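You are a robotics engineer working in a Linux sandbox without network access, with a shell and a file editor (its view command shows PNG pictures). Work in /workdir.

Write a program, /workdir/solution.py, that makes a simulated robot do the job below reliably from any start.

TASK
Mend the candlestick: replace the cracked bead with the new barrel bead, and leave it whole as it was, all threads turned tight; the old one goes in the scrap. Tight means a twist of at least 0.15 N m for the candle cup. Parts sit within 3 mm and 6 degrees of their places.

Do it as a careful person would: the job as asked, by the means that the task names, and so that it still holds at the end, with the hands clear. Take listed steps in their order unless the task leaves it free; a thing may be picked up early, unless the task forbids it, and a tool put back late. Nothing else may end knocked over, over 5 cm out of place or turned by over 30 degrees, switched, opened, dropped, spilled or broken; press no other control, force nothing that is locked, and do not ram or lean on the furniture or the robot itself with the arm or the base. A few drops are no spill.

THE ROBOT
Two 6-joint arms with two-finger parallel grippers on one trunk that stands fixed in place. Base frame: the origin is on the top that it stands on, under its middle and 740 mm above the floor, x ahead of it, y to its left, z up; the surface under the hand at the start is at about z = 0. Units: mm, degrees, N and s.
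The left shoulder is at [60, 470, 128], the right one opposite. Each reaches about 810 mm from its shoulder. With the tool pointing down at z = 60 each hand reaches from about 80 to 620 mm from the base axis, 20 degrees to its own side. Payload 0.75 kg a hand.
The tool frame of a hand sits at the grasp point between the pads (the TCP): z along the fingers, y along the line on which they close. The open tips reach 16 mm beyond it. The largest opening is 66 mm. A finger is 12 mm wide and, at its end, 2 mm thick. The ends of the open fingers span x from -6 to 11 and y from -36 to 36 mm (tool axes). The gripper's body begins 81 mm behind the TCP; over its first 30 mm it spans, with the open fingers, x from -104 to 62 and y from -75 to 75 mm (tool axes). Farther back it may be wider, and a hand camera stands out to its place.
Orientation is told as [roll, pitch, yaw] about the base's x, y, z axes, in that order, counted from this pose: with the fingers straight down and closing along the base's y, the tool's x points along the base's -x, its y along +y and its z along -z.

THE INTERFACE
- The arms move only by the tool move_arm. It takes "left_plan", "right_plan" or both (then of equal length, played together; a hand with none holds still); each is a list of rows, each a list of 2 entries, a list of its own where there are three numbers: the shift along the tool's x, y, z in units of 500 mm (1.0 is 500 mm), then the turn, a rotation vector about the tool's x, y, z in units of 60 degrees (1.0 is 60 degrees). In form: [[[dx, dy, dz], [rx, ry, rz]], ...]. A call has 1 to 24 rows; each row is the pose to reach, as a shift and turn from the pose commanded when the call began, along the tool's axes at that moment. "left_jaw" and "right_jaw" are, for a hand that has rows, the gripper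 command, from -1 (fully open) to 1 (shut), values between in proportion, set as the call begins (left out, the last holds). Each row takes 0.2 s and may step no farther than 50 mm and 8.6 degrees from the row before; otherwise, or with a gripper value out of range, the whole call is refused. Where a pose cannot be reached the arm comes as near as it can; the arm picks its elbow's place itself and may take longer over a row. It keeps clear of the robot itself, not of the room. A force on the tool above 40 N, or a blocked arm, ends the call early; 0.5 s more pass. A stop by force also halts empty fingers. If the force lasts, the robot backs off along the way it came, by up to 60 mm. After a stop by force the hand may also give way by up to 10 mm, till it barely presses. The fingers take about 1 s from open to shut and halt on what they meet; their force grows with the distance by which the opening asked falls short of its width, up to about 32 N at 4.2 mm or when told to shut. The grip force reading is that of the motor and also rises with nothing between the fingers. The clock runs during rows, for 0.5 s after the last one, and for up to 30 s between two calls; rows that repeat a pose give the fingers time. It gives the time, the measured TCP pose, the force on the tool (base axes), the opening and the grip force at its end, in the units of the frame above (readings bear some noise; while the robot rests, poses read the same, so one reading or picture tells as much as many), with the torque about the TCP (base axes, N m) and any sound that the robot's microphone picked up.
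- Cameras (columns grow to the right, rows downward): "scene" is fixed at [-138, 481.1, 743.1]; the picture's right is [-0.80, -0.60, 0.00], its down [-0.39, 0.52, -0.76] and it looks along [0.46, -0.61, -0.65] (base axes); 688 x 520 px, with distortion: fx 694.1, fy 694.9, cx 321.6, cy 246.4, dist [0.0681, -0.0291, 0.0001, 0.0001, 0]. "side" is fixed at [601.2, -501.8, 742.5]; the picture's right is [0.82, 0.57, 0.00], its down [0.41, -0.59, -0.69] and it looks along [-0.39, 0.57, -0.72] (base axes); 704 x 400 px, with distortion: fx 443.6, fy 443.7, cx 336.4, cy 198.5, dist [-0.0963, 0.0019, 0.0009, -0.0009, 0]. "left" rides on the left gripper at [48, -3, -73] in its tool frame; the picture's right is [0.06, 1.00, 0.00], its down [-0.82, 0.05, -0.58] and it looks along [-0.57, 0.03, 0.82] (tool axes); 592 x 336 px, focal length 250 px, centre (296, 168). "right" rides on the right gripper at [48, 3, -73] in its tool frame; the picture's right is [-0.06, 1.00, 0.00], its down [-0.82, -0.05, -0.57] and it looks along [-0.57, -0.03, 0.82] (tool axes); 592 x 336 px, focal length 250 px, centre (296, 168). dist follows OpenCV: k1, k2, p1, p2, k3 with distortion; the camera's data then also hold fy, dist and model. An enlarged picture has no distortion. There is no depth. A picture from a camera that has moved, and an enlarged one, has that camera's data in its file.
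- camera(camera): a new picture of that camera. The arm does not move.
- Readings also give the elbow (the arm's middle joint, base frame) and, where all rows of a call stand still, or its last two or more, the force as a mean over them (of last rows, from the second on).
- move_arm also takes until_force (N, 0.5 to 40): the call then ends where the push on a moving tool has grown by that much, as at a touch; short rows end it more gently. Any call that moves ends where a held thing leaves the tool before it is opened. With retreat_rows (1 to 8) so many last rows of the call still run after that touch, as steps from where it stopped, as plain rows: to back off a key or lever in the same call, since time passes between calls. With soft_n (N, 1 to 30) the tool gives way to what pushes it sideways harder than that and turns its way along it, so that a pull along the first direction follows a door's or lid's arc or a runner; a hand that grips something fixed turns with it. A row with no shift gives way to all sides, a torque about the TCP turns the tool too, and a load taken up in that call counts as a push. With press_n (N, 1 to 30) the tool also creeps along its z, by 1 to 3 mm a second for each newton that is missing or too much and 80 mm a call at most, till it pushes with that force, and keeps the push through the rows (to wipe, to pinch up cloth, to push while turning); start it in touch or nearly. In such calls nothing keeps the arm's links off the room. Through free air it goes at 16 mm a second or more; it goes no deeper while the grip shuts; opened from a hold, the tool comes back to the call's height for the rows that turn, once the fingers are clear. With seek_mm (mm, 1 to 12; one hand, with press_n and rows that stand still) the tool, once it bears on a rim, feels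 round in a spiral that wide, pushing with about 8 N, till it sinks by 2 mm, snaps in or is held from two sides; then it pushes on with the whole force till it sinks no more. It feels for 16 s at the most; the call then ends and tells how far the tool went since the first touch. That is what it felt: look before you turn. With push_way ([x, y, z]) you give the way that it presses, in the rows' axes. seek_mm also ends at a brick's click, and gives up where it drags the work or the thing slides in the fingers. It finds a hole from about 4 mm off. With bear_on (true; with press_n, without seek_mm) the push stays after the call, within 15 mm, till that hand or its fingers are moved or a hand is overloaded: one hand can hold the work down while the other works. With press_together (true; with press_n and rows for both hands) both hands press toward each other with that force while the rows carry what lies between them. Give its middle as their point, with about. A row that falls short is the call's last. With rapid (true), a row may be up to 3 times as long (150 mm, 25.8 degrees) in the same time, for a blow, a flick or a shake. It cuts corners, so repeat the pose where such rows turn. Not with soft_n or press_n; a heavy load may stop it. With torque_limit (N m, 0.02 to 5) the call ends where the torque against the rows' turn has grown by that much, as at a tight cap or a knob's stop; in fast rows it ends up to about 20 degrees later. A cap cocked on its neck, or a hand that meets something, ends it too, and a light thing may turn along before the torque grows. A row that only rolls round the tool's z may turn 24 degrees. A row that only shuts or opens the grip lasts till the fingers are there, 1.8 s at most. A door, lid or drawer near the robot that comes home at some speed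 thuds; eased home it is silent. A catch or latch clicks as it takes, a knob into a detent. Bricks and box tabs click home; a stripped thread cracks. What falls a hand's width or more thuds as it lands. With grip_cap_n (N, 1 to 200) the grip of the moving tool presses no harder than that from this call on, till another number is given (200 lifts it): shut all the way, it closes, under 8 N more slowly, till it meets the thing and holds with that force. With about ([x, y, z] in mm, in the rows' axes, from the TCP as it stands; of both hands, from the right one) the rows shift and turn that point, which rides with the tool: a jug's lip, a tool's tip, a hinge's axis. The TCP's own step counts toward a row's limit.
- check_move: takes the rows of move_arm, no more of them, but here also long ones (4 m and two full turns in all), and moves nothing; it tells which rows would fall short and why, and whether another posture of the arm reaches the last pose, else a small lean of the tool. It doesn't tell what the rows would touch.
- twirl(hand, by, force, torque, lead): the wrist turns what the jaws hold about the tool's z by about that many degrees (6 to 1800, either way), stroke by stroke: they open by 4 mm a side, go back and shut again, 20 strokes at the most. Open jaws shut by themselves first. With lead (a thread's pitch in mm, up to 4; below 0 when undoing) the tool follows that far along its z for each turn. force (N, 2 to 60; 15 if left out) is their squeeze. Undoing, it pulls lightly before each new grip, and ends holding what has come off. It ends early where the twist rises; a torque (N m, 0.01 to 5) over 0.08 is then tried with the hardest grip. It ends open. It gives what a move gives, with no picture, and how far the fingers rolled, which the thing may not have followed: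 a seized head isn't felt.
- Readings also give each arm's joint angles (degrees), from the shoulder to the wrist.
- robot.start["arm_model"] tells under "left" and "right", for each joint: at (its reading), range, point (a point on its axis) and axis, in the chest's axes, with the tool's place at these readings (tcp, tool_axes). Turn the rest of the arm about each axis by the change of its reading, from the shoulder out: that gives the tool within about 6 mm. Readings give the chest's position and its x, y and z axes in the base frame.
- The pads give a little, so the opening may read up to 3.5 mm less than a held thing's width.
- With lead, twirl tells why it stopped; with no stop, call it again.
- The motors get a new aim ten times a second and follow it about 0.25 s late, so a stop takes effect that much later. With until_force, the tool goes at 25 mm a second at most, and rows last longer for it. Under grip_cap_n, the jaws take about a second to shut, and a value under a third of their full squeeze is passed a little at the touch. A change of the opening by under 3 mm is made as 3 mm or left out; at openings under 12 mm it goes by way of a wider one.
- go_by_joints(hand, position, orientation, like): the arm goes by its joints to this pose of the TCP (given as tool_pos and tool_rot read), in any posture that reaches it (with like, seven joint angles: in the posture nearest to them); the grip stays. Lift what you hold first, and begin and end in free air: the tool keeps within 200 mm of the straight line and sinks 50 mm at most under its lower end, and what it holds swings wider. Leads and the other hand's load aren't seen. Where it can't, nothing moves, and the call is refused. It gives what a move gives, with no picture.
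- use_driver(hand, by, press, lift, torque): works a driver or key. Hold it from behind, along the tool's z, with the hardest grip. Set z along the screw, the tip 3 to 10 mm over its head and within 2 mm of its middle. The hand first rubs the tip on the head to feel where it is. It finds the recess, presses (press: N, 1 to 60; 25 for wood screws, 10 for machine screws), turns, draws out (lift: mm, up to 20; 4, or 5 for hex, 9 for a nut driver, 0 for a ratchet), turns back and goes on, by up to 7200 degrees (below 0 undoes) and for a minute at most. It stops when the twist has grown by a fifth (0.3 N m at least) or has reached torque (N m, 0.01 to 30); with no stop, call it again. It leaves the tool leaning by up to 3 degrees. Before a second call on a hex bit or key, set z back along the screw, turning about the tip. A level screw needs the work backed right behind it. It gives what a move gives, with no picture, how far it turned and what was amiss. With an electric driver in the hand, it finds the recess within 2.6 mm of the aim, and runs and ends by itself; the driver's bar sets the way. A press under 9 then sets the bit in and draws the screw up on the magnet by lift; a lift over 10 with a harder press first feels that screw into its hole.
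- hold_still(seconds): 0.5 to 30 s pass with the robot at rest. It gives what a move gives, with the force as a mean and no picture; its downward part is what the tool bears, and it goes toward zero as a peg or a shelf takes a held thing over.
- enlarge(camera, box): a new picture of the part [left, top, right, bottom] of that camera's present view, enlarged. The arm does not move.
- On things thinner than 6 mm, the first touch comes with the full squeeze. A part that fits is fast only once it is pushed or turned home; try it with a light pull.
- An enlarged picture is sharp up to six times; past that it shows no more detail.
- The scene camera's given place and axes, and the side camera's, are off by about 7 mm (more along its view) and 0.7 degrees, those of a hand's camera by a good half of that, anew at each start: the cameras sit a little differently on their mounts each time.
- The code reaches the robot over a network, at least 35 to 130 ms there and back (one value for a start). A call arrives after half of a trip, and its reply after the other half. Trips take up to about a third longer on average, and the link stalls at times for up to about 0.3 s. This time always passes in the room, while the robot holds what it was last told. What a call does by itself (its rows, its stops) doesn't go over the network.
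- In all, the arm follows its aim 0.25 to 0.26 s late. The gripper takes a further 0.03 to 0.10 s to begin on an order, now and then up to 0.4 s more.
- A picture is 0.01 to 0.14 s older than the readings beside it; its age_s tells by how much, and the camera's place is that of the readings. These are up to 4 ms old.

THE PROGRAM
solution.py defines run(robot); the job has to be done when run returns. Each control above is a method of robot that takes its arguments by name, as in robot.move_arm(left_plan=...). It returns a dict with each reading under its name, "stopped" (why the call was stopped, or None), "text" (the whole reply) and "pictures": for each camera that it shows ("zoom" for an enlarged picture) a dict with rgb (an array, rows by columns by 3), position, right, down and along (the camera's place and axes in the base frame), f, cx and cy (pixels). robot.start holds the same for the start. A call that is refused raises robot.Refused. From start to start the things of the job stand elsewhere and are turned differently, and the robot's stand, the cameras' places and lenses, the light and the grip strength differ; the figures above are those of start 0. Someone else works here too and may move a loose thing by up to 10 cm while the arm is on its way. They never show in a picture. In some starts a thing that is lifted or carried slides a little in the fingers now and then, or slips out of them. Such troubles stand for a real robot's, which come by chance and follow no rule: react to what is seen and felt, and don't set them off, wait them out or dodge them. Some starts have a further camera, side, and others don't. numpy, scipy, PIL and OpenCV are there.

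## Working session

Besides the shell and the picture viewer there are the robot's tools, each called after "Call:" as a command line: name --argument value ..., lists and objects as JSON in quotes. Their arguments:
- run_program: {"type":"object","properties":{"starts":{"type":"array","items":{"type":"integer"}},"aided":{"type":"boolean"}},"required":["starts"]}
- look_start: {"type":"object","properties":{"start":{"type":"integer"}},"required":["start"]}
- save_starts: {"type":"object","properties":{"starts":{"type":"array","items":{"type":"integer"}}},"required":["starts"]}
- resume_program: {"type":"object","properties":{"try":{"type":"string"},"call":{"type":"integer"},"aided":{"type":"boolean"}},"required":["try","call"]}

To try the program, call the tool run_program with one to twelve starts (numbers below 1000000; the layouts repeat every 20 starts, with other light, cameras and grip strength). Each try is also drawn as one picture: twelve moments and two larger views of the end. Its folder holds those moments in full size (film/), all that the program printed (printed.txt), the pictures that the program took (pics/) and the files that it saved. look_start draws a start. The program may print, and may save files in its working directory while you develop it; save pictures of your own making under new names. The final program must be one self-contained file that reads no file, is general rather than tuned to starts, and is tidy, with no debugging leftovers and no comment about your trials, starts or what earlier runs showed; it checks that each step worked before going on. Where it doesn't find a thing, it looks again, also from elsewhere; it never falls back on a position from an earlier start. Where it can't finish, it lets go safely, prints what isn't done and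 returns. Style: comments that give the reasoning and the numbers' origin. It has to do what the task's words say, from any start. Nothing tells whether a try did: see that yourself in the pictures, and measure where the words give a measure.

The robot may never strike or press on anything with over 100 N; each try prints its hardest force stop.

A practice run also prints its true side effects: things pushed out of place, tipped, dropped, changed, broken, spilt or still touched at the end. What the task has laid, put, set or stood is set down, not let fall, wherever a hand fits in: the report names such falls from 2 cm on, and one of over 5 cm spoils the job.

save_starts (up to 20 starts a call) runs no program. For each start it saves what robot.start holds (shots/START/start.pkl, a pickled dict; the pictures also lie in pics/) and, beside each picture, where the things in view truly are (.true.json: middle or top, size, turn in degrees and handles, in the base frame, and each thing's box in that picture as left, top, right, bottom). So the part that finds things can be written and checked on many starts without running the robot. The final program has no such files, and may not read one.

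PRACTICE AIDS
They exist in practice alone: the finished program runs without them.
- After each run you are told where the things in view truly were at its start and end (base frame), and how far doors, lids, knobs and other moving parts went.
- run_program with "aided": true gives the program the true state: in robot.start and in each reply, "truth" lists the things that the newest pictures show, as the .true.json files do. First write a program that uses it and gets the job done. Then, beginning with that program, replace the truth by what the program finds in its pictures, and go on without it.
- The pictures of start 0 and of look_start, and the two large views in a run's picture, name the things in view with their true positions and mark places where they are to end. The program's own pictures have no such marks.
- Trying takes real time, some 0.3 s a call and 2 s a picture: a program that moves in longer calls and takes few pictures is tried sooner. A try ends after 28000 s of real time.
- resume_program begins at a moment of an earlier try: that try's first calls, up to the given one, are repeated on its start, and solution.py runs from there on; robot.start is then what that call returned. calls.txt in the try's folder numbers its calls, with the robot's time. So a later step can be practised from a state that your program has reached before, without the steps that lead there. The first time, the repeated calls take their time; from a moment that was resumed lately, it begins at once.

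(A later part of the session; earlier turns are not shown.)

```bash
cd /workdir && sed -n 520,1020p solution.py
```

```text
            for body, piece, points, normals in outlines(view, bodies, arms):
                owners = [owner for owner in (body, body.holder) if owner in met]
                # The rod's edge is any edge, so it counts only once the fit is close.
                if not owners or (piece.colour == 'steel' and reach > 1.6):
                    continue
                px = view.f / view.depth(points)
                offset, good, hidden = find_edges(view, points, normals, piece.colour, reach)
                # Edges of one piece err together, so a long outline counts as about ten.
                noise = np.maximum(0.15, 0.4 / px) * np.sqrt(max(1, good.sum() / 10))
                rows = view.pull(points, normals) @ (twists[body] - camera)
                found.append((rows[good], (offset / px)[good], noise[good]))
                for owner in owners * (piece.colour != 'steel'):
                    met[owner] += (good & (abs(offset + 0.2 * px) < np.maximum(0.8 * px, 1.0))).sum(), (~hidden).sum()
        return [np.concatenate(column) for column in zip(*found)]

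    cov, surprise = adjust(belief, measure, np.r_[np.geomspace(doubt + 1.5, 1.5, 3 + int(doubt / 2)), 1.2, 1.2])
    share = min(hits / max(count, 20) for hits, count in met.values())
    good = share > least and surprise < surprise_limit
    if good:
        belief.cov = (cov + cov.T) / 2
    else:
        belief.x = belief.before
    return share if good else 0


# The outline of a fingertip as the hand's camera sees it, in tool axes with y
# counted from the pad's face: outer edge, tip and far edge.
FINGER = np.array([(12.6, 7.4, 3), (10, 1.6, 16), (10, 0.25, 16), (0.2, 0.15, 16), (-1.4, 0.75, -1)])


def finger_outline(view, opening):
    """Points (tool axes) on both fingertips' outlines and their outward normals in the picture."""
    tcp, tool = view.camera.pose()
    points, normals = [], []
    for side in (-1, 1):
        corners = (FINGER + [0, opening / 2, 0]) * [1, side, 1]
        uv = view.pixel(tcp + corners @ tool.T)
        for k, count in ((0, 12), (2, 12), (3, 12)):
            t = np.linspace(0.12, 0.88, count)[:, None]
            normal = unit(uv[k + 1] - uv[k])[::-1] * [1, -1]
            points.append(corners[k] * (1 - t) + corners[k + 1] * t)
            normals.append(np.tile(normal * np.sign((uv[k] + uv[k + 1] - uv[0] - uv[-1]) @ normal), (count, 1)))
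    return np.vstack(points), np.vstack(normals)


def fit_fingers(belief, view):
    """Finds how a hand's camera sits on its mount from where it sees the open fingertips."""
    arm = view.camera
    belief.before, belief.information = belief.x.copy(), np.linalg.inv(belief.cov)
    tcp, tool = arm.pose()
    local, normals = finger_outline(view.refresh(), arm.opening)
    steps = np.arange(-16, 16.1, 1.0)
    tries = np.stack(np.meshgrid(steps, steps, steps), -1).reshape(-1, 3)[::2]
    uv = view.pixel(tcp + (local[::2] - tries[:, None]) @ tool.T)
    light = np.log(cv2.GaussianBlur(view.rgb.mean(2), (0, 0), 2) + 8)
    rise = view.sample(uv + 4 * normals[::2], light) - view.sample(uv - 4 * normals[::2], light)
    belief.x[arm.mount[3:]] += tries[np.sqrt(np.clip(rise, 0, 1.5)).sum(1).argmax()]
    met = []

    def measure(reach):
        local, normals = finger_outline(view.refresh(), arm.opening)
        tcp, tool = arm.pose()
        points = tcp + local @ tool.T
        px = view.f / view.depth(points)
        offset, good, _ = find_edges(view, points, normals, 'dark', reach)
        met.append((good & (abs(offset) < 0.3 * px)).mean())
        rows = view.pull(points, normals) @ (arm.twists() - arm.camera_twists(view))
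        return rows[good], (offset / px)[good], np.full(good.sum(), 0.5)

    cov, surprise = adjust(belief, measure, (2, 1.5, 1, 1))
    good = met[-1] > 0.55
    if good:
        belief.cov = (cov + cov.T) / 2
    else:
        belief.x = belief.before
    return good


def unexplained(view, colour, known):
    """Where a picture has a colour, leaving out what known bodies show of it with a border of 3 mm."""
    mask = (likeness(view.refresh().rgb, colour) > 0.7).astype(np.uint8)
    for body in known:
        base, axes = body.pose()
        for cloud in [base + piece.points @ axes.T for piece in body.pieces if piece.colour == colour]:
            if view.depth(cloud).min() > 10:
                hull = cv2.convexHull(view.pixel(cloud).astype(np.int32))
                cv2.fillConvexPoly(mask, hull, 0)
                cv2.polylines(mask, [hull], True, 0, int(6 * view.f / view.depth(cloud).mean()) + 1)
    return cv2.morphologyEx(mask, cv2.MORPH_CLOSE, np.ones((3, 3)))


def in_sight(view, body, known):
    """Whether half or more of a body's colour is seen within 20 mm of where it is expected."""
    middle = body.at(body.height / 2)
    px = view.refresh().f / max(view.depth(middle), 30)
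    rows, columns = np.nonzero(unexplained(view, body.pieces[0].colour, known))
    near = norm(np.c_[columns, rows] - view.pixel(middle)) < (body.radius + 20) * px
    return near.sum() > 0.5 * cv2.contourArea(cv2.convexHull(view.pixel(body.cloud()).astype(np.float32)))


def bore_marks(views, bead, axes):
    """From 0 to 1 for each of some axes: how plainly the pictures show a dark bore in the end that faces them."""
    middle, across = bead.at(bead.height / 2), unit(np.cross(axes, [0.6, 0.01, 0.8]))
    ring = across[:, None] * RING[::6, :1] + np.cross(axes, across)[:, None] * RING[::6, 1:2]
    marks = []
    for view in views:
        facing = axes @ unit(view.refresh().place - middle)
        end = middle + np.sign(facing)[:, None] * axes * (bead.height / 2 - 1)      # behind the chamfer
        bore, face = (view.sample(view.pixel(end[:, None] + radius * ring)).max(2) + 4 for radius in (2.0, 6.5))
        marks.append(ramp(bore.mean(1) / np.percentile(face, 25, 1), 0.9, 0.4) * (abs(facing) > 0.3))
    return np.mean(marks, 0)


def blobs(view, colour, z, radius, known=()):
    """Places on a level where a patch of a colour, of about this radius, would lie; likeliest first."""
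    mask = unexplained(view, colour, known)
    found = []
    for contour in cv2.findContours(mask, cv2.RETR_EXTERNAL, cv2.CHAIN_APPROX_SIMPLE)[0]:
        moments = cv2.moments(cv2.convexHull(contour))
        if moments['m00'] > 12:
            place = view.on_level(np.array([moments['m10'], moments['m01']]) / moments['m00'] + 0.5, z)
            size = moments['m00'] / (np.pi * (radius * view.f / max(view.depth(place), 1)) ** 2)
            if 0.2 < size < 2.5:
                found.append((abs(np.log(size)), place))
    return [place for _, place in sorted(found, key=lambda item: item[0])]


# A plan of the table top in front of the robot, in cells of 4 mm.
CELL = 4.0
PLAN = np.stack(np.meshgrid(np.arange(0, 640, CELL), np.arange(-600, 600, CELL), [0.0], indexing='ij'), -1)[:, :, 0]


def plan_view(view, z):
    """A picture laid out on the plan, as three maps from 0 to 1: bare table, dark board and red."""
    points = PLAN + z * UP
    seen = view.refresh().shows(points)
    rgb = view.sample(view.pixel(points)) + 4
    # Light and colour cast vary, so all is told against the table, which is pale and fills most of the plan.
    light = rgb.mean(2)
    middle = seen & (abs(PLAN[..., 0] - 280) < 180)
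    if middle.sum() < 400:
        return np.zeros((3,) + seen.shape)
    ratio = rgb / np.median(rgb[middle & (light >= np.median(light[middle]))], 0)
    shade = ratio.mean(2)
    tint = (ratio - shade[..., None]) / shade[..., None]
    bare = ramp(shade, 0.62, 0.72) * ramp(norm(tint), 0.14, 0.08)
    dark = ramp(shade, 0.85, 0.75) * ramp(shade, 0.22, 0.3) * ramp(norm(tint), 0.45, 0.35)
    red = np.maximum(likeness(rgb, 'red'), likeness(rgb, 'blue') > 0.9)       # the tray may hold a bead
    return np.array([bare, dark, red]) * seen


class Rectangle:
    """A flat thing on the table: the board or the tray."""

    def __init__(self, name, size, top, shade):
        self.name, self.size, self.top, self.shade = name, np.array(size, float), top, shade
        self.middle, self.axes, self.known = None, None, False

    def find(self, views):
        """Matches its shape, with bare table around it, to some pictures. Tells whether it was found."""
        maps = np.max([plan_view(view, self.top * 0.6) for view in views], 0)
        inside, bare = maps[self.shade] * (1 - maps[0]), maps[0]
        reach = int(norm(self.size) / 2 / CELL) + 7
        grid = np.moveaxis(np.mgrid[-reach:reach + 1, -reach:reach + 1], 0, -1) * CELL
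        best = 0.62
        for yaw in np.arange(0, 180, 5.0):
            axes = rotation([0, 0, yaw * DEG])
            beyond = (abs(grid @ axes[:2, :2]) - self.size / 2).max(-1)
            body, around = beyond < 0, (beyond > 0) & (beyond < 20)
            score = (cv2.filter2D(inside, -1, body / body.sum() - around / around.sum(), borderType=cv2.BORDER_CONSTANT)
                     + cv2.filter2D(bare, -1, around / around.sum(), borderType=cv2.BORDER_CONSTANT) / 4) / 1.25
            if score.max() > best:
                best, self.middle, self.axes = score.max(), PLAN.reshape(-1, 3)[score.argmax()], axes
        self.known = best > 0.62
        return self.known

    def lies_round(self, place, views):
        """Whether the tray's red is seen round a place on its floor, where no finger or bead hides it."""
        ring = (place + np.arange(20, 33, 4)[:, None, None] * RING).reshape(-1, 3)
        self.known = False
        for view in views:
            rgb = view.refresh().sample(view.pixel(ring)[None])
            red = (likeness(rgb, 'red') > 0.5) & view.shows(ring)
            other = (rgb.max(2) > 100) & (likeness(rgb, 'blue') < 0.2) & view.shows(ring) & ~red
            self.known |= red.sum() > 3 * other.sum() + 30
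        return self.known

    def beyond(self, points):
        """How far points lie outside it, in plan; negative inside."""
        return (abs((points - self.middle) @ self.axes[:, :2]) - self.size / 2).max(-1)

    def rim(self):
        t = np.linspace(-0.5, 0.5, 13)
        edges = [np.c_[t, np.full(13, end)][:, ::way] for end in (-0.5, 0.5) for way in (1, -1)]
        return self.middle + (np.vstack(edges) * self.size) @ self.axes[:, :2].T + self.top * UP


# ---------------------------------------------------------------- the arms

JOINTS = [0, 1, 3, 4, 5, 6]        # the interface lists a seventh, which is locked
FULL_OPENING = 66.0
FULL_GRIP = 200.0                  # the cap on the grip's force that lifts any cap


class Arm:
    """One arm: where it truly is, and how to make it go where it should."""

    def __init__(self, robot, belief, name):
        self.robot, self.belief, self.name = robot, belief, name
        self.side = 1 if name == 'left' else -1
        model, start = robot.start['arm_model'][name], robot.start
        chest, chest_axes = np.array(start['chest position']), squared_up(start['chest axes'])
        self.zero = np.array(model['at'])[JOINTS] * DEG
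        self.limits = np.array(model['range'])[JOINTS] * DEG
        self.pivots = chest + np.array(model['point'])[JOINTS] @ chest_axes.T
        self.hinges = unit(np.array(model['axis'])[JOINTS] @ chest_axes.T)
        self.zero_pose = chest + chest_axes @ model['tcp'], chest_axes @ squared_up(model['tool_axes'])
        self.shoulder = self.pivots[1]
        # The hand's camera in tool axes, as the interface gives it.
        self.lens = np.array([47.7, -2.85 * self.side, -73.1])
        self.lens_axes = squared_up([[0.06 * self.side, 0.9982, 0], [-0.8165, 0.049 * self.side, -0.5752],
                                     [-0.574, 0.0345 * self.side, 0.818]])
        # Why the readings are off: the joints' zeros (most at the wrist), bending
        # under weight, how the arm stands, how the camera sits, and a small
        # remainder that is new at every pose.
        self.offsets = belief.add(np.array([1, 0.7, 0.7, 3, 2.5, 2]) * DEG)
        self.bending = belief.add(np.array([0.02, 0.25, 0.4, 1, 1, 0.02]) * DEG)
        self.stand = belief.add([0.5 * DEG] * 3 + [3] * 3)
        self.mount = belief.add([0.45 * DEG] * 3 + [6] * 3)
        self.remainder = belief.add([0.08 * DEG] * 3 + [0.3] * 3)
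        # Why a joint rests off its command (degrees): sag per unit of load, half
        # the width of its friction band, that band's growth with the arm's reach,
        # and a drifting rest. These starting values are refined at every move.
        self.lag = np.array([[0, 0.28, 0, 0], [0.44, 0.02, 0.31, 0], [0.38, 0.16, 0.17, 0],
                             [1.3, 0.15, 0, 0], [0.8, 0.17, 0, 0], [0, 0.2, 0, 0]]) * DEG
        self.lag_cov = np.tile(np.diag(np.array([0.05, 0.06, 0.03, 0.3]) * DEG) ** 2, (6, 1, 1))
        self.q, self.bias, self.way = self.zero.copy(), np.zeros(6), np.zeros(6)
        self.jaw, self.other, self.pose_key = -1.0, None, None
        self.read(start)
        self.command = self.command_for(self.q, self.way)

    # -- kinematics

    def chain(self, q):
        """TCP, tool axes, and each joint's point and axis, at these joint angles."""
        turn, shift, pivots, hinges = np.eye(3), np.zeros(3), np.empty((6, 3)), np.empty((6, 3))
        for j in range(6):
            pivots[j], hinges[j] = turn @ self.pivots[j] + shift, turn @ self.hinges[j]
            turn = turn @ rotation(self.hinges[j] * (q[j] - self.zero[j]))
            shift = pivots[j] - turn @ self.pivots[j]
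        return turn @ self.zero_pose[0] + shift, turn @ self.zero_pose[1], pivots, hinges

    def solve(self, tcp, tool, q):
        """Joint angles near q that give a pose, and by how many mm they miss it."""
        q = q.copy()
        for _ in range(40):
            at, axes, pivots, hinges = self.chain(q)
            miss = np.r_[tcp - at, 200 * rotvec(tool @ axes.T)]
            if norm(miss) < 0.01:
                break
            jacobian = np.vstack([np.cross(hinges, at - pivots).T, 200 * hinges.T])
            step = np.linalg.solve(jacobian.T @ jacobian + 4 * np.eye(6), jacobian.T @ miss)
            q += step * min(1, 0.3 / abs(step).max())
        return q, norm(miss)

    def weight_on(self, q):
        """The arm's own weight on each joint, in units of a 300 mm lever."""
        tcp, _, pivots, hinges = self.chain(q)
        lever = np.cross(UP, hinges)
        return sum(share * ((point - pivots) * lever).sum(1) * (np.arange(6) <= last)
                   for point, share, last in ((pivots[2], 0.3, 1), (pivots[4], 0.7, 2), (tcp, 0.7, 4))) / -300

    def true_chain(self, q):
        x = self.belief.x
        tcp, tool, pivots, hinges = self.chain(q + x[self.offsets] + x[self.bending] * self.weight_on(q))
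        turn = rotation(x[self.stand[:3]])
        shift = self.shoulder + x[self.stand[3:]] - turn @ self.shoulder
        return turn @ tcp + shift, turn @ tool, pivots @ turn.T + shift, hinges @ turn.T

    def readings_for(self, tcp, tool, near):
        """The joint readings at which the hand truly has this pose, and by how much they miss."""
        x = self.belief.x
        turn = rotation(x[self.stand[:3]])
        q, miss = self.solve(self.shoulder + turn.T @ (tcp - self.shoulder - x[self.stand[3:]]),
                             turn.T @ tool, near + x[self.offsets])
        return q - x[self.offsets] - x[self.bending] * self.weight_on(q - x[self.offsets]), miss

    def posture(self, tcp, tool, elbow=22):
        """Readings for a pose, elbow up and wrist bent down; None if it is out of easy reach.

        The straighter the elbow, the less exactly the hand follows, so fine work asks for more bend.
        """
        bearing = heading(tcp - 150 * tool[:, 2] - self.shoulder)
        roll = (heading(np.cross(tool[:, 1], UP)) - bearing + 180) % 360 - 180
        q, miss = self.readings_for(tcp, tool, np.array([-self.side * bearing, 0, 85, 0, 60, self.side * roll]) * DEG)
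        return q if miss < 0.5 and self.easy(q) and q[2] > elbow * DEG else None

    def easy(self, q):
        """Off the joints' stops, neither elbow nor wrist straight, and not folded onto the arm's own foot."""
        return ((q > self.limits[:, 0] + 4 * DEG).all() and (q < self.limits[:, 1] - 4 * DEG).all()
                and 22 * DEG < q[2] < 160 * DEG and q[4] > 12 * DEG and abs(q[3]) < 100 * DEG)

    def pose(self):
        """The true TCP and tool axes, as far as is known."""
        key = self.q.tobytes() + self.belief.x[self.offsets[0]:self.remainder[-1] + 1].tobytes()
        if key != self.pose_key:
            tcp, tool, _, _ = self.true_chain(self.q)
            x = self.belief.x[self.remainder]
            self.pose_key, self.pose_now = key, (tcp + x[3:], rotation(x[:3]) @ tool)
        return self.pose_now

    def twists(self):
        """How the tool's pose depends on the belief."""
        tcp, _, pivots, hinges = self.true_chain(self.q)
        joints = np.vstack([hinges.T, np.cross(pivots, hinges).T])
        return self.belief.spread(
            np.r_[self.offsets, self.bending, self.stand, self.remainder],
            np.hstack([joints, joints * self.weight_on(self.q), turns_about(self.shoulder), shifts_along(),
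                       turns_about(tcp), shifts_along()]))

    def camera_pose(self, view=None):
        tcp, tool = self.pose()
        x = self.belief.x[self.mount]
        return tcp + tool @ (self.lens + x[3:]), tool @ rotation(x[:3]) @ self.lens_axes

    def camera_twists(self, view):
        tool = self.pose()[1]
        return self.twists() + self.belief.spread(self.mount, np.hstack([turns_about(view.place, tool), shifts_along(tool)]))

    # -- readings

    def read(self, reply):
        self.reply, self.opening = reply, reply[self.name + '_grip_width']
        told = self.solve(np.array(reply[self.name + '_tool_pos']), from_rpy(*reply[self.name + '_tool_rot']),
                          np.array(reply[self.name + '_joint angles'])[JOINTS] * DEG)[0]
        if abs(told + self.bias - self.q).max() > 0.5 * DEG:
            self.belief.reset(self.remainder, 0, [0.08 * DEG] * 3 + [0.3] * 3)
            self.belief.widen(self.offsets, 0.01 * DEG)
        self.q = told + self.bias

    def read_view(self, view):
        """A picture carries the camera's place, which is a fresher reading of the arm."""
        tool = view.given_axes @ self.lens_axes.T
        q = self.solve(view.given_place - tool @ self.lens, tool, self.q)[0]
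        self.q, self.bias = q, self.bias + 0.25 * (q - self.q)

    def twist(self):
        """Torque (N m) about the vertical, from the last joint alone, as the others' friction is far greater.

        It is above zero when turning clockwise is resisted.
        """
        along = self.chain(self.q)[1][:, 2]
        return along @ self.reply[self.name + '_ft_torque'] / along[2]

    # -- moving

    def lag_terms(self, q, way):
        weight = self.weight_on(q)
        return np.c_[weight, -way, -way * abs(weight[1]), np.ones(6)]

    def command_for(self, q, way):
        """The command at which the joints come to rest at q, each arriving the given way (-1, 0, 1)."""
        return q - (self.lag * self.lag_terms(q, way)).sum(1)

    def learn_lag(self):
        terms = self.lag_terms(self.q, self.way)
        self.lag_cov[:, 3, 3] += (0.04 * DEG) ** 2
        for j in np.flatnonzero(self.way):
            spread = self.lag_cov[j] @ terms[j]
            gain = spread / (terms[j] @ spread + (0.1 * DEG) ** 2)
            self.lag[j] += gain * (self.q[j] - self.command[j] - self.lag[j] @ terms[j])
            self.lag_cov[j] -= np.outer(gain, spread)

    def take_reply(self, reply):
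        self.read(reply)
        self.other.read(reply)

    def anchor(self):
        """Rows count from the commanded pose, which isn't told at the start or after a stop: sets it outright."""
        self.way = np.zeros(6)
        self.command = self.command_for(self.q, self.way)
        tcp, tool = self.chain(self.command)[:2]
        try:
            self.take_reply(self.robot.go_by_joints(hand=self.name, position=tcp.tolist(), orientation=to_rpy(tool),
                                                    like=np.insert(self.command / DEG, 2, 0).tolist()))
        except self.robot.Refused:
            self.lag_cov[:, 3, 3] += (0.5 * DEG) ** 2

    def send(self, commands, **options):
        """Plays commanded joint angles as rows."""
        for first in range(0, len(commands), 24):
            tcp, tool = self.chain(self.command)[:2]
            rows = []
            for q in commands[first:first + 24]:
                at, axes = self.chain(q)[:2]
                rows.append([(tool.T @ (at - tcp) / 500).tolist(), (rotvec(tool.T @ axes) / (60 * DEG)).tolist()])
            reply = self.robot.move_arm(**{self.name + '_plan': rows, self.name + '_jaw': self.jaw}, **options)
            self.command = q
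            self.take_reply(reply)
            if reply['stopped'] or 'short by' in reply['text']:
                self.anchor()
                raise Setback('the %s arm was stopped: %s' % (self.name, reply['stopped'] or 'out of reach'))

    def follow(self, path, free=True):
        """Goes through joint readings, one a row, leading each joint by its friction band."""
        commands, last = [], self.q
        for q in path:
            moves = abs(q - last) > 0.06 * DEG
            self.way = np.where(moves, np.sign(q - last), self.way)
            last = np.where(moves, q, last)
            commands.append(self.command_for(q, self.way))
        self.send(self.paced(commands + commands[-1:]))
        if free:
            self.learn_lag()

    def paced(self, commands):
        """Splits steps that would pass a row's limits of 50 mm and 8.6 degrees."""
        out, last = [], self.command
        for q in commands:
            (a, a_axes), (b, b_axes) = self.chain(last)[:2], self.chain(q)[:2]
            count = int(max(norm(b - a) / 44, norm(rotvec(a_axes.T @ b_axes)) / (7.5 * DEG))) + 1
            out += [last + (q - last) * k / count for k in range(1, count + 1)]
            last = q
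        return out

    def swing(self, postures):
        """Goes through postures by the joints, easing in and out of each so as not to cut corners."""
        path = []
        for a, b in zip([self.q] + postures, postures):
            count = int(max(norm(self.chain(b)[0] - self.chain(a)[0]) / 30, abs(b - a).max() / (5.5 * DEG))) + 2
            t = np.arange(1, count + 1) / count
            path += [a + (b - a) * k for k in 0.3 * t + 0.7 * t * t * (3 - 2 * t)]
        self.follow(path)

    def glide(self, tcp, tool, step=10, free=True):
        """Goes along a straight line, slowing at the end so as not to overshoot."""
        at, axes = self.pose()
        remainder = at - self.true_chain(self.q)[0]
        turn = rotvec(tool @ axes.T)
        length, left = max(norm(tcp - at), 120 * norm(turn)), [0.0, 1.0]
        while left[-1] < length:
            left.append(left[-1] + min(step, left[-1] + 1))
        path = [self.q]
        for t in 1 - np.array(left[-2::-1]) / left[-1]:
            q, miss = self.readings_for(at + t * (tcp - at) - remainder, rotation(t * turn) @ axes, path[-1])
            if miss > 0.5:
                raise Setback('the %s arm cannot reach that far' % self.name)
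            path.append(q)
        self.follow(path[1:], free)

    def shift(self, by, **options):
        tcp, tool = self.pose()
        self.glide(tcp + by, tool, **options)

    def settle(self, tcp, tool, within, tries=3):
        """Goes to a pose and corrects it until it is met within so many mm, sideways; height may be twice as far off."""
        for _ in range(tries):
            self.glide(tcp, tool)
            if norm((self.pose()[0] - tcp) * [1, 1, 0.5]) < within:
                break

    def relax(self, q=None):
        """Sets each command in the middle of its friction band, so that the arm neither creeps nor pushes."""
        self.way = np.zeros(6)
        self.send(self.paced([self.command_for(self.q if q is None else q, self.way)]))

    def press_down(self, depth):
        """Aims some mm below what the hand rests on; the soft arm then presses with about 1.3 N a mm."""
        tcp, tool = self.true_chain(self.q)[:2]
        self.relax(self.readings_for(tcp - depth * UP, tool, self.q)[0])

    def roll_to(self, angle):
        """Turns the last joint alone to an angle in degrees; such rows may step 24 degrees."""
        goal = np.r_[self.command[:5], angle * DEG]
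        count = int(abs(goal[5] - self.command[5]) / (23 * DEG)) + 1
        self.send([self.command + (goal - self.command) * min(k / count, 1) for k in range(1, count + 2)])

    def open_to(self, opening):
        """Sets the opening for the next move."""
        self.jaw = float(np.clip(1 - 2 * opening / FULL_OPENING, -1, 1))

    def set_jaws(self, opening, squeeze=FULL_GRIP):
        """Opens or shuts the jaws where the hand stands."""
        self.open_to(opening)
        self.send([self.command], grip_cap_n=squeeze)


# ---------------------------------------------------------------- the bench

ROD_TOP = 176.0
PAD_MIDDLE = 2.5                   # tool x midway across the fingertips, which span -6 to 11 mm
BOARD_TOP, TRAY_FLOOR = 6.0, 4.0
HOVER = 42.0                       # how far back along the fingers a hand looks before it takes a part


class Part(Body):
    """A part that goes on the rod, and how a hand holds it."""

    def __init__(self, belief, name, shape, seat, grip_height, grip_depth, leans):
        super().__init__(belief, name, [(shape, 0)])
        self.seat, self.grip_height, self.leans, self.width = seat, grip_height, leans, 2 * self.radius
```

```bash
cd /workdir && sed -n 1020,1420p solution.py
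```

```text
        self.seat, self.grip_height, self.leans, self.width = seat, grip_height, leans, 2 * self.radius
        self.grip_point = np.array([PAD_MIDDLE, 0, grip_depth])
        self.colour = self.pieces[0].colour
        self.hover = HOVER if leans[0] else 25
        self.reversible = shape not in ('pan', 'cup')

    def tumbled(self):
        return self.holder is None and angle(self.axis(), UP) > 8


class Bench:
    """Both arms, the cameras and what stands on the table: looking at it and moving among it."""

    def __init__(self, robot):
        self.robot, self.belief = robot, Belief()
        self.left, self.right = self.arms = [Arm(robot, self.belief, name) for name in ('left', 'right')]
        self.left.other, self.right.other = self.right, self.left
        self.fixed = [FixedCamera(self.belief, name) for name in ('scene', 'side') if name in robot.start['pictures']]
        self.frames = {camera: View(robot.start['pictures'][camera.name], camera) for camera in self.fixed + self.arms}
        # What lies under the cracked bead stays on the rod and counts as the stick.
        self.stick = Body(self.belief, 'candlestick', [('foot', 0), ('rod', 0), ('green', 30), ('spacer', 62)])
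        # Seats are heights on the stick. Each grip keeps the fingertips a millimetre
        # or more above whatever the part rests on. The barrel sits so low that the
        # hand must lean, or the rod's tip would meet its body.
        self.cup = Part(self.belief, 'candle cup', 'cup', 168, 32, 0, [0, 15, 25, 33, 40])
        self.upper_parts = [Part(self.belief, 'drip pan', 'pan', 163, 9.5, 10.5, [15, 25, 33, 40]),
                            Part(self.belief, 'purple bead', 'purple', 143, 10, 9, [15, 25, 33, 40]),
                            Part(self.belief, 'orange bead', 'orange', 116, 13.5, 6, [15, 25, 33, 40]),
                            Part(self.belief, 'spacer', 'spacer', 104, 6.5, 12, [15, 25, 33, 40])]
        self.old_bead, self.new_bead = (Part(self.belief, name, 'barrel', 74, 15, 7.5, [29, 36, 43])
                                        for name in ('cracked bead', 'new bead'))
        self.cup.grip_point[0] = 0     # on the wrist's axis, so that rolling turns it in place
        self.parts = [self.cup, *self.upper_parts, self.old_bead, self.new_bead]
        self.board, self.tray = Rectangle('board', (240, 200), BOARD_TOP, 1), Rectangle('scrap tray', (110, 90), 22, 2)
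        self.room, self.free_to, self.surveyed = None, np.inf, False
        for arm in self.arms:
            arm.rest = arm.posture(np.array([190, 300 * arm.side, 280.0]), hand_axes(-30 * arm.side, 5))

    def bodies(self):
        return [body for body in [self.stick] + self.parts if body.known]

    def riders(self, holder):
        return [body for body in self.bodies() if body.holder is holder]

    def ground(self, point):
        """The height of what a thing at this place rests on."""
        for rectangle, z in ((self.tray, TRAY_FLOOR), (self.board, BOARD_TOP)):
            if rectangle.middle is not None and rectangle.beyond(point) < 0:
                return z
        return 0.0

    def among_ours(self, place):
        """Whether a place is short of the leaflet, and most of the table round it was bare or the job's own."""
        ours = (self.room > 0) & (norm((PLAN - place)[..., :2]) < 40)
        return place[0] < self.free_to + 50 and ours.sum() > 0.6 * np.pi * (40 / CELL) ** 2

    # -- looking

    def picture(self, camera, points=None, margin=10):
        """A picture, enlarged to some points and a margin in mm if they are given."""
        if points is None:
            picture = self.robot.camera(camera=camera.name)['pictures'][camera.name]
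        else:
            frame = self.frames[camera].refresh()
            uv, pad = frame.pixel(points), 4 + margin * frame.f / max(frame.depth(points).mean(), 50)
            low = np.clip(uv.min(0) - pad, 0, frame.size - 40)
            high = np.clip(uv.max(0) + pad, low + 40, frame.size)
            picture = self.robot.enlarge(camera=camera.name, box=[int(v) for v in (*low, *high)])['pictures']['zoom']
        view = View(picture, camera)
        if camera in self.arms:
            camera.read_view(view)
        return view.refresh()

    def close_ups(self, wanted, cameras, margin=10):
        points = np.vstack([body.cloud() for owner in wanted for body in [owner] + self.riders(owner)])
        return [self.picture(camera, points, margin) for camera in cameras]

    def fit(self, views, wanted, **limits):
        return fit(self.belief, views, wanted, self.bodies(), self.arms, **limits)

    def look(self, wanted, cameras, margin=10):
        """Measures bodies where they are expected, then allowing for a shift. Tells whether they were there."""
        views = self.close_ups(wanted, cameras, margin)
        if self.fit(views, wanted):
            return True
        for body in wanted:
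            if body.holder in self.arms:
                body.unsettle([4, 0.3, 4], 2)
            elif body.holder is None:
                body.unsettle([6, 6, 0])
        return bool(self.fit(views, wanted, least=0.45))

    def viewpoint(self, arm, target, turn, lean, distance, gap=25):
        """A posture from which a hand's camera sees a point, as near to the wished one as reach allows."""
        bearing = heading(target - arm.shoulder)
        for more_lean, more_distance, share in ((0, 0, 1), (10, 0, 1), (10, 30, 0.7), (20, 40, 0.6), (-10, 0, 1),
                                                (25, 80, 0.4), (10, 120, 0.3), (30, 140, 0), (-20, -40, 0.5)):
            tool = hand_axes(bearing + turn * share, min(lean + more_lean, 42))
            q = arm.posture(target - tool @ (arm.lens_axes[:, 2] * (distance + more_distance) + arm.lens), tool)
            if q is not None and self.clearance(arm, q, self.obstacles(arm), FULL_OPENING) > gap:
                return q
        return None

    # -- keeping clear

    def obstacles(self, arm, without=()):
        """Points on all that an arm must keep clear of, the other arm and the robot's three feet included."""
        without = [arm, *self.riders(arm), *without]
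        clouds = [body.cloud() for body in self.bodies() if body not in without and body.holder not in without]
        clouds += [np.r_[foot[:2], z] + 55 * RING[::5] for foot in ((0, 0), self.left.shoulder, self.right.shoulder) for z in (30, 70)]
        if arm.other not in without:
            tcp, tool, pivots, _ = arm.other.true_chain(arm.other.q)
            clouds.append(tcp + hand_corners(FULL_OPENING) @ tool.T)
            clouds.append((np.linspace([pivots[2], pivots[4]], [pivots[4], tcp], 7)[:, :, None] + 35 * RING[::10]).reshape(-1, 3))
        if self.tray.middle is not None:
            clouds.append(self.tray.rim())
        return np.vstack(clouds)

    def front(self):
        """The x up to which the table is known to be free: just past the job's own things."""
        clouds = [rectangle.rim() for rectangle in (self.board, self.tray) if rectangle.middle is not None]
        clouds += [body.cloud() for body in self.bodies() if body.holder is None]
        return np.vstack(clouds)[:, 0].max() + 15 if self.board.middle is not None else np.inf

    def clearance(self, arm, q, obstacles, opening, at_work=False):
        """The least gap (mm) between an arm in a posture, with what it holds, and all else.

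        At work, the fingertips and what they hold are meant to be down on the table.
        """
        tcp, tool, pivots, _ = arm.true_chain(q)
        corners = tcp + hand_corners(opening) @ tool.T
        near = obstacles[norm(obstacles - tcp) < 330]
        forearm = np.linspace(pivots[2], pivots[4], 9)
        # The leaflet stands somewhere past the front, and leans away by 20 degrees or more.
        gaps = [hand_distance((near - tcp) @ tool, opening), norm(obstacles[::3, None] - forearm).ravel() - 40,
                self.free_to + 0.35 * corners[:, 2] - corners[:, 0], corners[:-4 if at_work else None, 2] - BOARD_TOP]
        at, axes = arm.pose()
        for body in [] if at_work else self.riders(arm):
            base, frame = body.pose()
            base, frame = tcp + tool @ axes.T @ (base - at), tool @ axes.T @ frame
            local = (near - base) @ frame
            gaps.append(np.max([norm(local[:, :2]) - body.radius, -local[:, 2], local[:, 2] - body.height], 0))
            gaps.append((base + body.skin @ frame.T)[:, 2] - BOARD_TOP)
        return np.concatenate(gaps).min()

    def travel(self, arm, goal):
        """Takes an arm to a posture by the simplest route that keeps 20 mm clear of things, or nearly."""
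        if abs(goal - arm.q).max() < 1.5 * DEG:
            return
        obstacles, opening = self.obstacles(arm), max(arm.opening, (1 - arm.jaw) * FULL_OPENING / 2)
        ends = [(arm.true_chain(q)[0], self.clearance(arm, q, obstacles, opening)) for q in (arm.q, goal)]

        def moved(q, by):
            tcp, tool = arm.true_chain(q)[:2]
            q, miss = arm.readings_for(tcp + by, tool, q)
            return q if miss < 0.5 and arm.easy(q) else None

        def raised(q, rise):
            return moved(q, rise * unit(UP - arm.true_chain(q)[1][:, 2]))

        def spare(route):
            gaps = []
            for a, b in zip([arm.q] + route, route):
                count = int(max(norm(arm.chain(a)[0] - arm.chain(b)[0]) / 15, abs(a - b).max() / (4 * DEG))) + 2
                for q in np.linspace(a, b, count)[1:]:
                    # Close to either end, the gap that the end itself has will do.
                    tcp = arm.true_chain(q)[0]
                    need = min(20, *(gap - 2 + 0.2 * norm(tcp - end) for end, gap in ends))
                    gaps.append(self.clearance(arm, q, obstacles, opening) - need)
            return min(gaps)

        def routes():
            yield []
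            # The higher end first steps out level, towards the lower one.
            (high, top), (_, low) = sorted(zip((arm.q, goal), (tcp for tcp, _ in ends)), key=lambda end: -end[1][2])
            for share in (0.4, 0.7, 1):
                yield [moved(high, share * (low - top) * [1, 1, 0])]
            for rise in (40, 90, 160, 240):
                a, b = raised(arm.q, rise), raised(goal, rise)
                yield from ([b], [a], [a, b])
            for rise in (0, 40, 90):
                yield [raised(arm.q, rise), arm.rest, raised(goal, rise)]

        best = -12, None
        for route in routes():
            if all(q is not None for q in route):
                best = max(best, (spare(route + [goal]), route), key=lambda option: option[0])
                if best[0] >= 0:
                    break
        if best[1] is None:
            raise Setback('no clear way for the %s arm' % arm.name)
        arm.swing(best[1] + [goal])

    def rest(self, arm):
        self.travel(arm, arm.rest)

    def stand_back(self):
        """Sends the empty hands to rest, and tells which they are. If one is barred, the other goes first."""
        hands = [arm for arm in (self.right, self.left) if not self.riders(arm)]
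        try:
            for arm in hands[::-1]:
                self.rest(arm)
        except Setback:
            for arm in hands:
                self.rest(arm)
        return hands

    def make_room(self, arm, point):
        """Sends the other arm away if it is near where this one is to work."""
        if norm((arm.other.pose()[0] - point)[:2]) < 330:
            self.rest(arm.other)

    def watch_rod(self):
        """Sets the left hand where its camera sees the rod from the side."""
        q = self.viewpoint(self.left, self.stick.at(135), 0, 36, 310)
        if q is not None and abs(q - self.left.q).max() > 4 * DEG:
            self.travel(self.left, q)
            self.left.relax()

    # -- finding things

    def overviews(self):
        """Yields pictures from all cameras; each time the hands look from somewhere else."""
        for x, y, turn in ((None,) * 3, (200, 130, 25), (150, 400, -35), (330, 250, 50)):
            for arm in self.stand_back():
                q = x and arm.posture(np.array([x, y * arm.side, 300.0]), hand_axes(-turn * arm.side, 0))
                if q is not None:
                    self.travel(arm, q)
            yield [self.picture(camera) for camera in self.fixed + self.arms]

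    def find_stick(self, views):
        """Looks for the green bead, and tries whether the whole stick stands there."""
        for view in views:
            for place in blobs(view, 'green', 46, 20)[:4]:
                if 100 < place[0] < 560 and abs(place[1]) < 420:
                    self.stick.put(place * [1, 1, 0], [20, 20, 0.01], 0.02)
                    if self.fit(self.close_ups([self.stick], [view.camera], 35), [self.stick], least=0.45):
                        return True
        return False

    def stands_at(self, part, place, view, views):
        """Tries whether a part stands upright where a picture shows its colour."""
        part.put(place * [1, 1, 0] + self.ground(place) * UP, [10, 10, 0.05], 0.02)
        if not self.fit(self.close_ups([part], [view.camera], 25), [part], least=0.55):
            return False
        # Out there it may be a picture on the leaflet, which a second camera would see elsewhere.
        seconds = [other.camera for other in views if other is not view and other.refresh().shows(part.at(), 20)]
        return place[0] < self.free_to + 20 or any(self.fit(self.close_ups([part], [camera]), [part], least=0.55)
                                                   for camera in seconds)

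    def lies_at(self, part, place):
        """Looks at a place from the room and then from above, and tries whether a lost part lies there."""
        others = [body for body in self.bodies() if body is not part]
        part.put(place * [1, 1, 0] + self.ground(place) * UP, 1, 1)

        def close_ups(cameras):
            cameras = [camera for camera in cameras if self.frames[camera].refresh().shows(place, 12)]
            return [view for view in self.close_ups([part], cameras, 25) if in_sight(view, part, others)]

        hands = self.stand_back()
        views = close_ups(self.fixed)
        for arm in hands:
            q = self.viewpoint(arm, place, 0, 0, 330, 60)
            if q is not None:
                self.travel(arm, q)
        near = close_ups(hands)
        return bool(near) and self.fit_any_way(part, place, views + near)

    def fit_best(self, views, part, starts, least, bonus=lambda: 0):
        """Fits a part from several starts (the arguments of its put), and keeps the fit that scores best."""
        before, fits = (self.belief.x, self.belief.cov, part.axes), []
        for start in starts:
            self.belief.x, self.belief.cov = before[0].copy(), before[1].copy()
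            part.put(*start)
            share = self.fit(views, [part], least=least)
            if share:
                fits.append((share + bonus(), self.belief.x, self.belief.cov, part.axes))
        self.belief.x, self.belief.cov, part.axes = max(fits, key=lambda found: found[0])[1:] if fits else before
        return bool(fits)

    def fit_any_way(self, part, place, views):
        """Tries each way that a part may rest at a place. Tells whether one of them fits.

        The right part meets about 0.9 of its outline, and some other thing under 0.7; the barrel
        meets less, as the board is bluish too. A bead's outline is nearly round, so its way is also
        judged by where its bore shows. The pan looks much alike from both faces, and more likely fell upright.
        """
        least = 0.55 if part.colour == 'blue' else 0.7

        def resting(axes, doubt):
            base = (place - axes[:, 2] * part.height / 2) * [1, 1, 0]
            return base + (self.ground(place) - (part.skin @ axes[2]).min()) * UP, [8, 8, 3], doubt, axes

        def bonus():
            return 0.4 * bore_marks(views, part, part.axis()[None])[0] if part.reversible else 0.03 * part.axis()[2]

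        ways = [(0, 0), (180, 0)] + [(tilt, azimuth) for tilt in (90, 50) for azimuth in range(0, 360, 30)]
        starts = [resting(tipped(*way), 15) for way in ways if not (part.reversible and way >= (90, 180))]
        if not self.fit_best(views, part, starts, least, bonus):
            return False
        if part.reversible:
            ways = np.array([tipped(tilt, azimuth) for tilt in range(0, 91, 3) for azimuth in range(0, 360, 4)])
            ways = [part.pose()[1], ways[bore_marks(views, part, ways[:, :, 2]).argmax()]]
            place = part.at(part.height / 2)
            self.fit_best(views, part, [resting(axes, 1.5) for axes in ways], least, bonus)
            if part.axis()[2] < 0:
                part.axes = part.axes * [1, -1, -1]
        if angle(part.axis(), UP) < 12 and abs(part.lowest() - self.ground(part.at())) < 3:
            part.stand_at(self.ground(part.at()))
        # A fit that floats or sinks into the table has matched some other thing.
        return -5 < part.lowest() < self.ground(part.at()) + 7

    def find_part(self, part, views):
        """Looks for a part by its colour, and tries the places that no other thing explains.

        At first it stands upright. One that was lost may lie any way, likely near where it was last
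        seen, and not among other people's things, some of which look much like it.
        """
        others, last = [body for body in self.bodies() if body is not part], part.at()
        seen = [(place, view) for view in views
                for place in blobs(view, part.colour, part.height / 2, part.radius, others)[:6]
                if min(norm(place - arm.shoulder) for arm in self.arms) < 700]
        if self.surveyed:
            places = []
            for place in sorted((place for place, _ in seen), key=lambda place: norm(place - last) // 60) + [last]:
                if self.among_ours(place) and all(norm((place - tried)[:2]) > 12 for tried in places):
                    places.append(place * [1, 1, 0] + (self.ground(place) + part.height / 2) * UP)
            found = any(self.lies_at(part, place) for place in places[:8])
        else:
            found = any(self.stands_at(part, place, view, views) for place, view in seen)
        if not found:
            part.put(last, 1, 1)
            part.known = False
        return found

    def find(self, thing):
        for views in self.overviews():
            if thing in (self.board, self.tray):
                found = thing.find(views)
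            else:
                found = self.find_stick(views) if thing is self.stick else self.find_part(thing, views[::-1])
            if found:
                return
        raise Trouble('the %s was not found' % thing.name)

    def calibrate(self, arm, viewpoints):
        """Learns an arm's errors by viewing the stick from several sides, and its camera's from the fingertips."""
        fingers = False
        for turn, lean, distance in viewpoints:
            q = self.viewpoint(arm, self.stick.at(110), turn, lean, distance)
            if q is None:
                continue
            self.travel(arm, q)
            if not fingers:
                tcp, tool = arm.pose()
                fingers = fit_fingers(self.belief, self.picture(arm, tcp + np.array([[5, 40, 5], [5, -40, 5]]) @ tool.T, 18))
            doubt = np.sqrt(self.belief.cov[arm.offsets[4], arm.offsets[4]]) / DEG
            if not self.look([self.stick], [arm], 12 + 12 * doubt):
                self.find(self.stick)
        self.rest(arm)

    def survey(self):
        """Finds the stick, learns the arms' errors on it, and then finds the board, the tray and the new bead."""
        for arm in self.arms:
            arm.anchor()
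        self.stick.put(np.zeros(3), 1, 1)
        for part in self.parts[:-1]:
            part.put(part.seat * UP, 0.2, 0.2, holder=self.stick)
        if not self.find_stick([self.frames[camera] for camera in self.fixed]):
            self.find(self.stick)
        self.rest(self.left)
        self.calibrate(self.right, ((0, 0, 300), (-60, 5, 270), (-30, 35, 220), (30, 35, 220), (60, 5, 270)))
        self.calibrate(self.left, ((0, 10, 320), (50, 10, 280), (-40, 30, 260)))
        views = next(self.overviews())
        self.fit([view for view in views if view.camera in self.fixed], [self.stick])
        ours = np.max([plan_view(view, 0)[0] for view in views], 0) > 0.5
        for rectangle in (self.board, self.tray):
            if not rectangle.find(views):
                self.find(rectangle)
        self.free_to = self.front()
        if not self.find_part(self.new_bead, views[::-1]):
            self.find(self.new_bead)
        # All that is neither bare table nor the job's own belongs to someone else. The map tells how far that is.
        for body in (self.stick, self.new_bead):
            ours |= norm((PLAN - body.at())[..., :2]) < body.radius + 25
        for rectangle in (self.board, self.tray):
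            ours |= rectangle.beyond(PLAN) < 15
        self.room = cv2.distanceTransform(np.pad(ours, 1).astype(np.uint8), cv2.DIST_L2, 3)[1:-1, 1:-1] * CELL
        self.free_to, self.surveyed = self.front(), True


# ---------------------------------------------------------------- the job

JAW_ROOM = 20.0        # the jaws come to a part opened this much wider than it is
# Degrees from an arm's own bearing at which a hand may come to a thing, the handiest first.
HANDY_TURNS = [0, 20, -20, 40, -40, 60, -60]
ALL_TURNS = HANDY_TURNS + [turn for turn in sorted(range(-160, 161, 10), key=abs) if turn not in HANDY_TURNS]
SPARE_LEANS = [20, 12, 6, 0, -6, -12]  # for a part that stands too close to others for its usual grips
# For standing a tumbled part up. Past 46 degrees forward or 36 back, the hand's body would meet the table.
TUMBLED_LEANS = [46, -36, 38, -28, 28, -18, 15, -5]
THREAD_LENGTH = 4.0    # the cup rises by this much, 1 mm a turn, before it comes free
```

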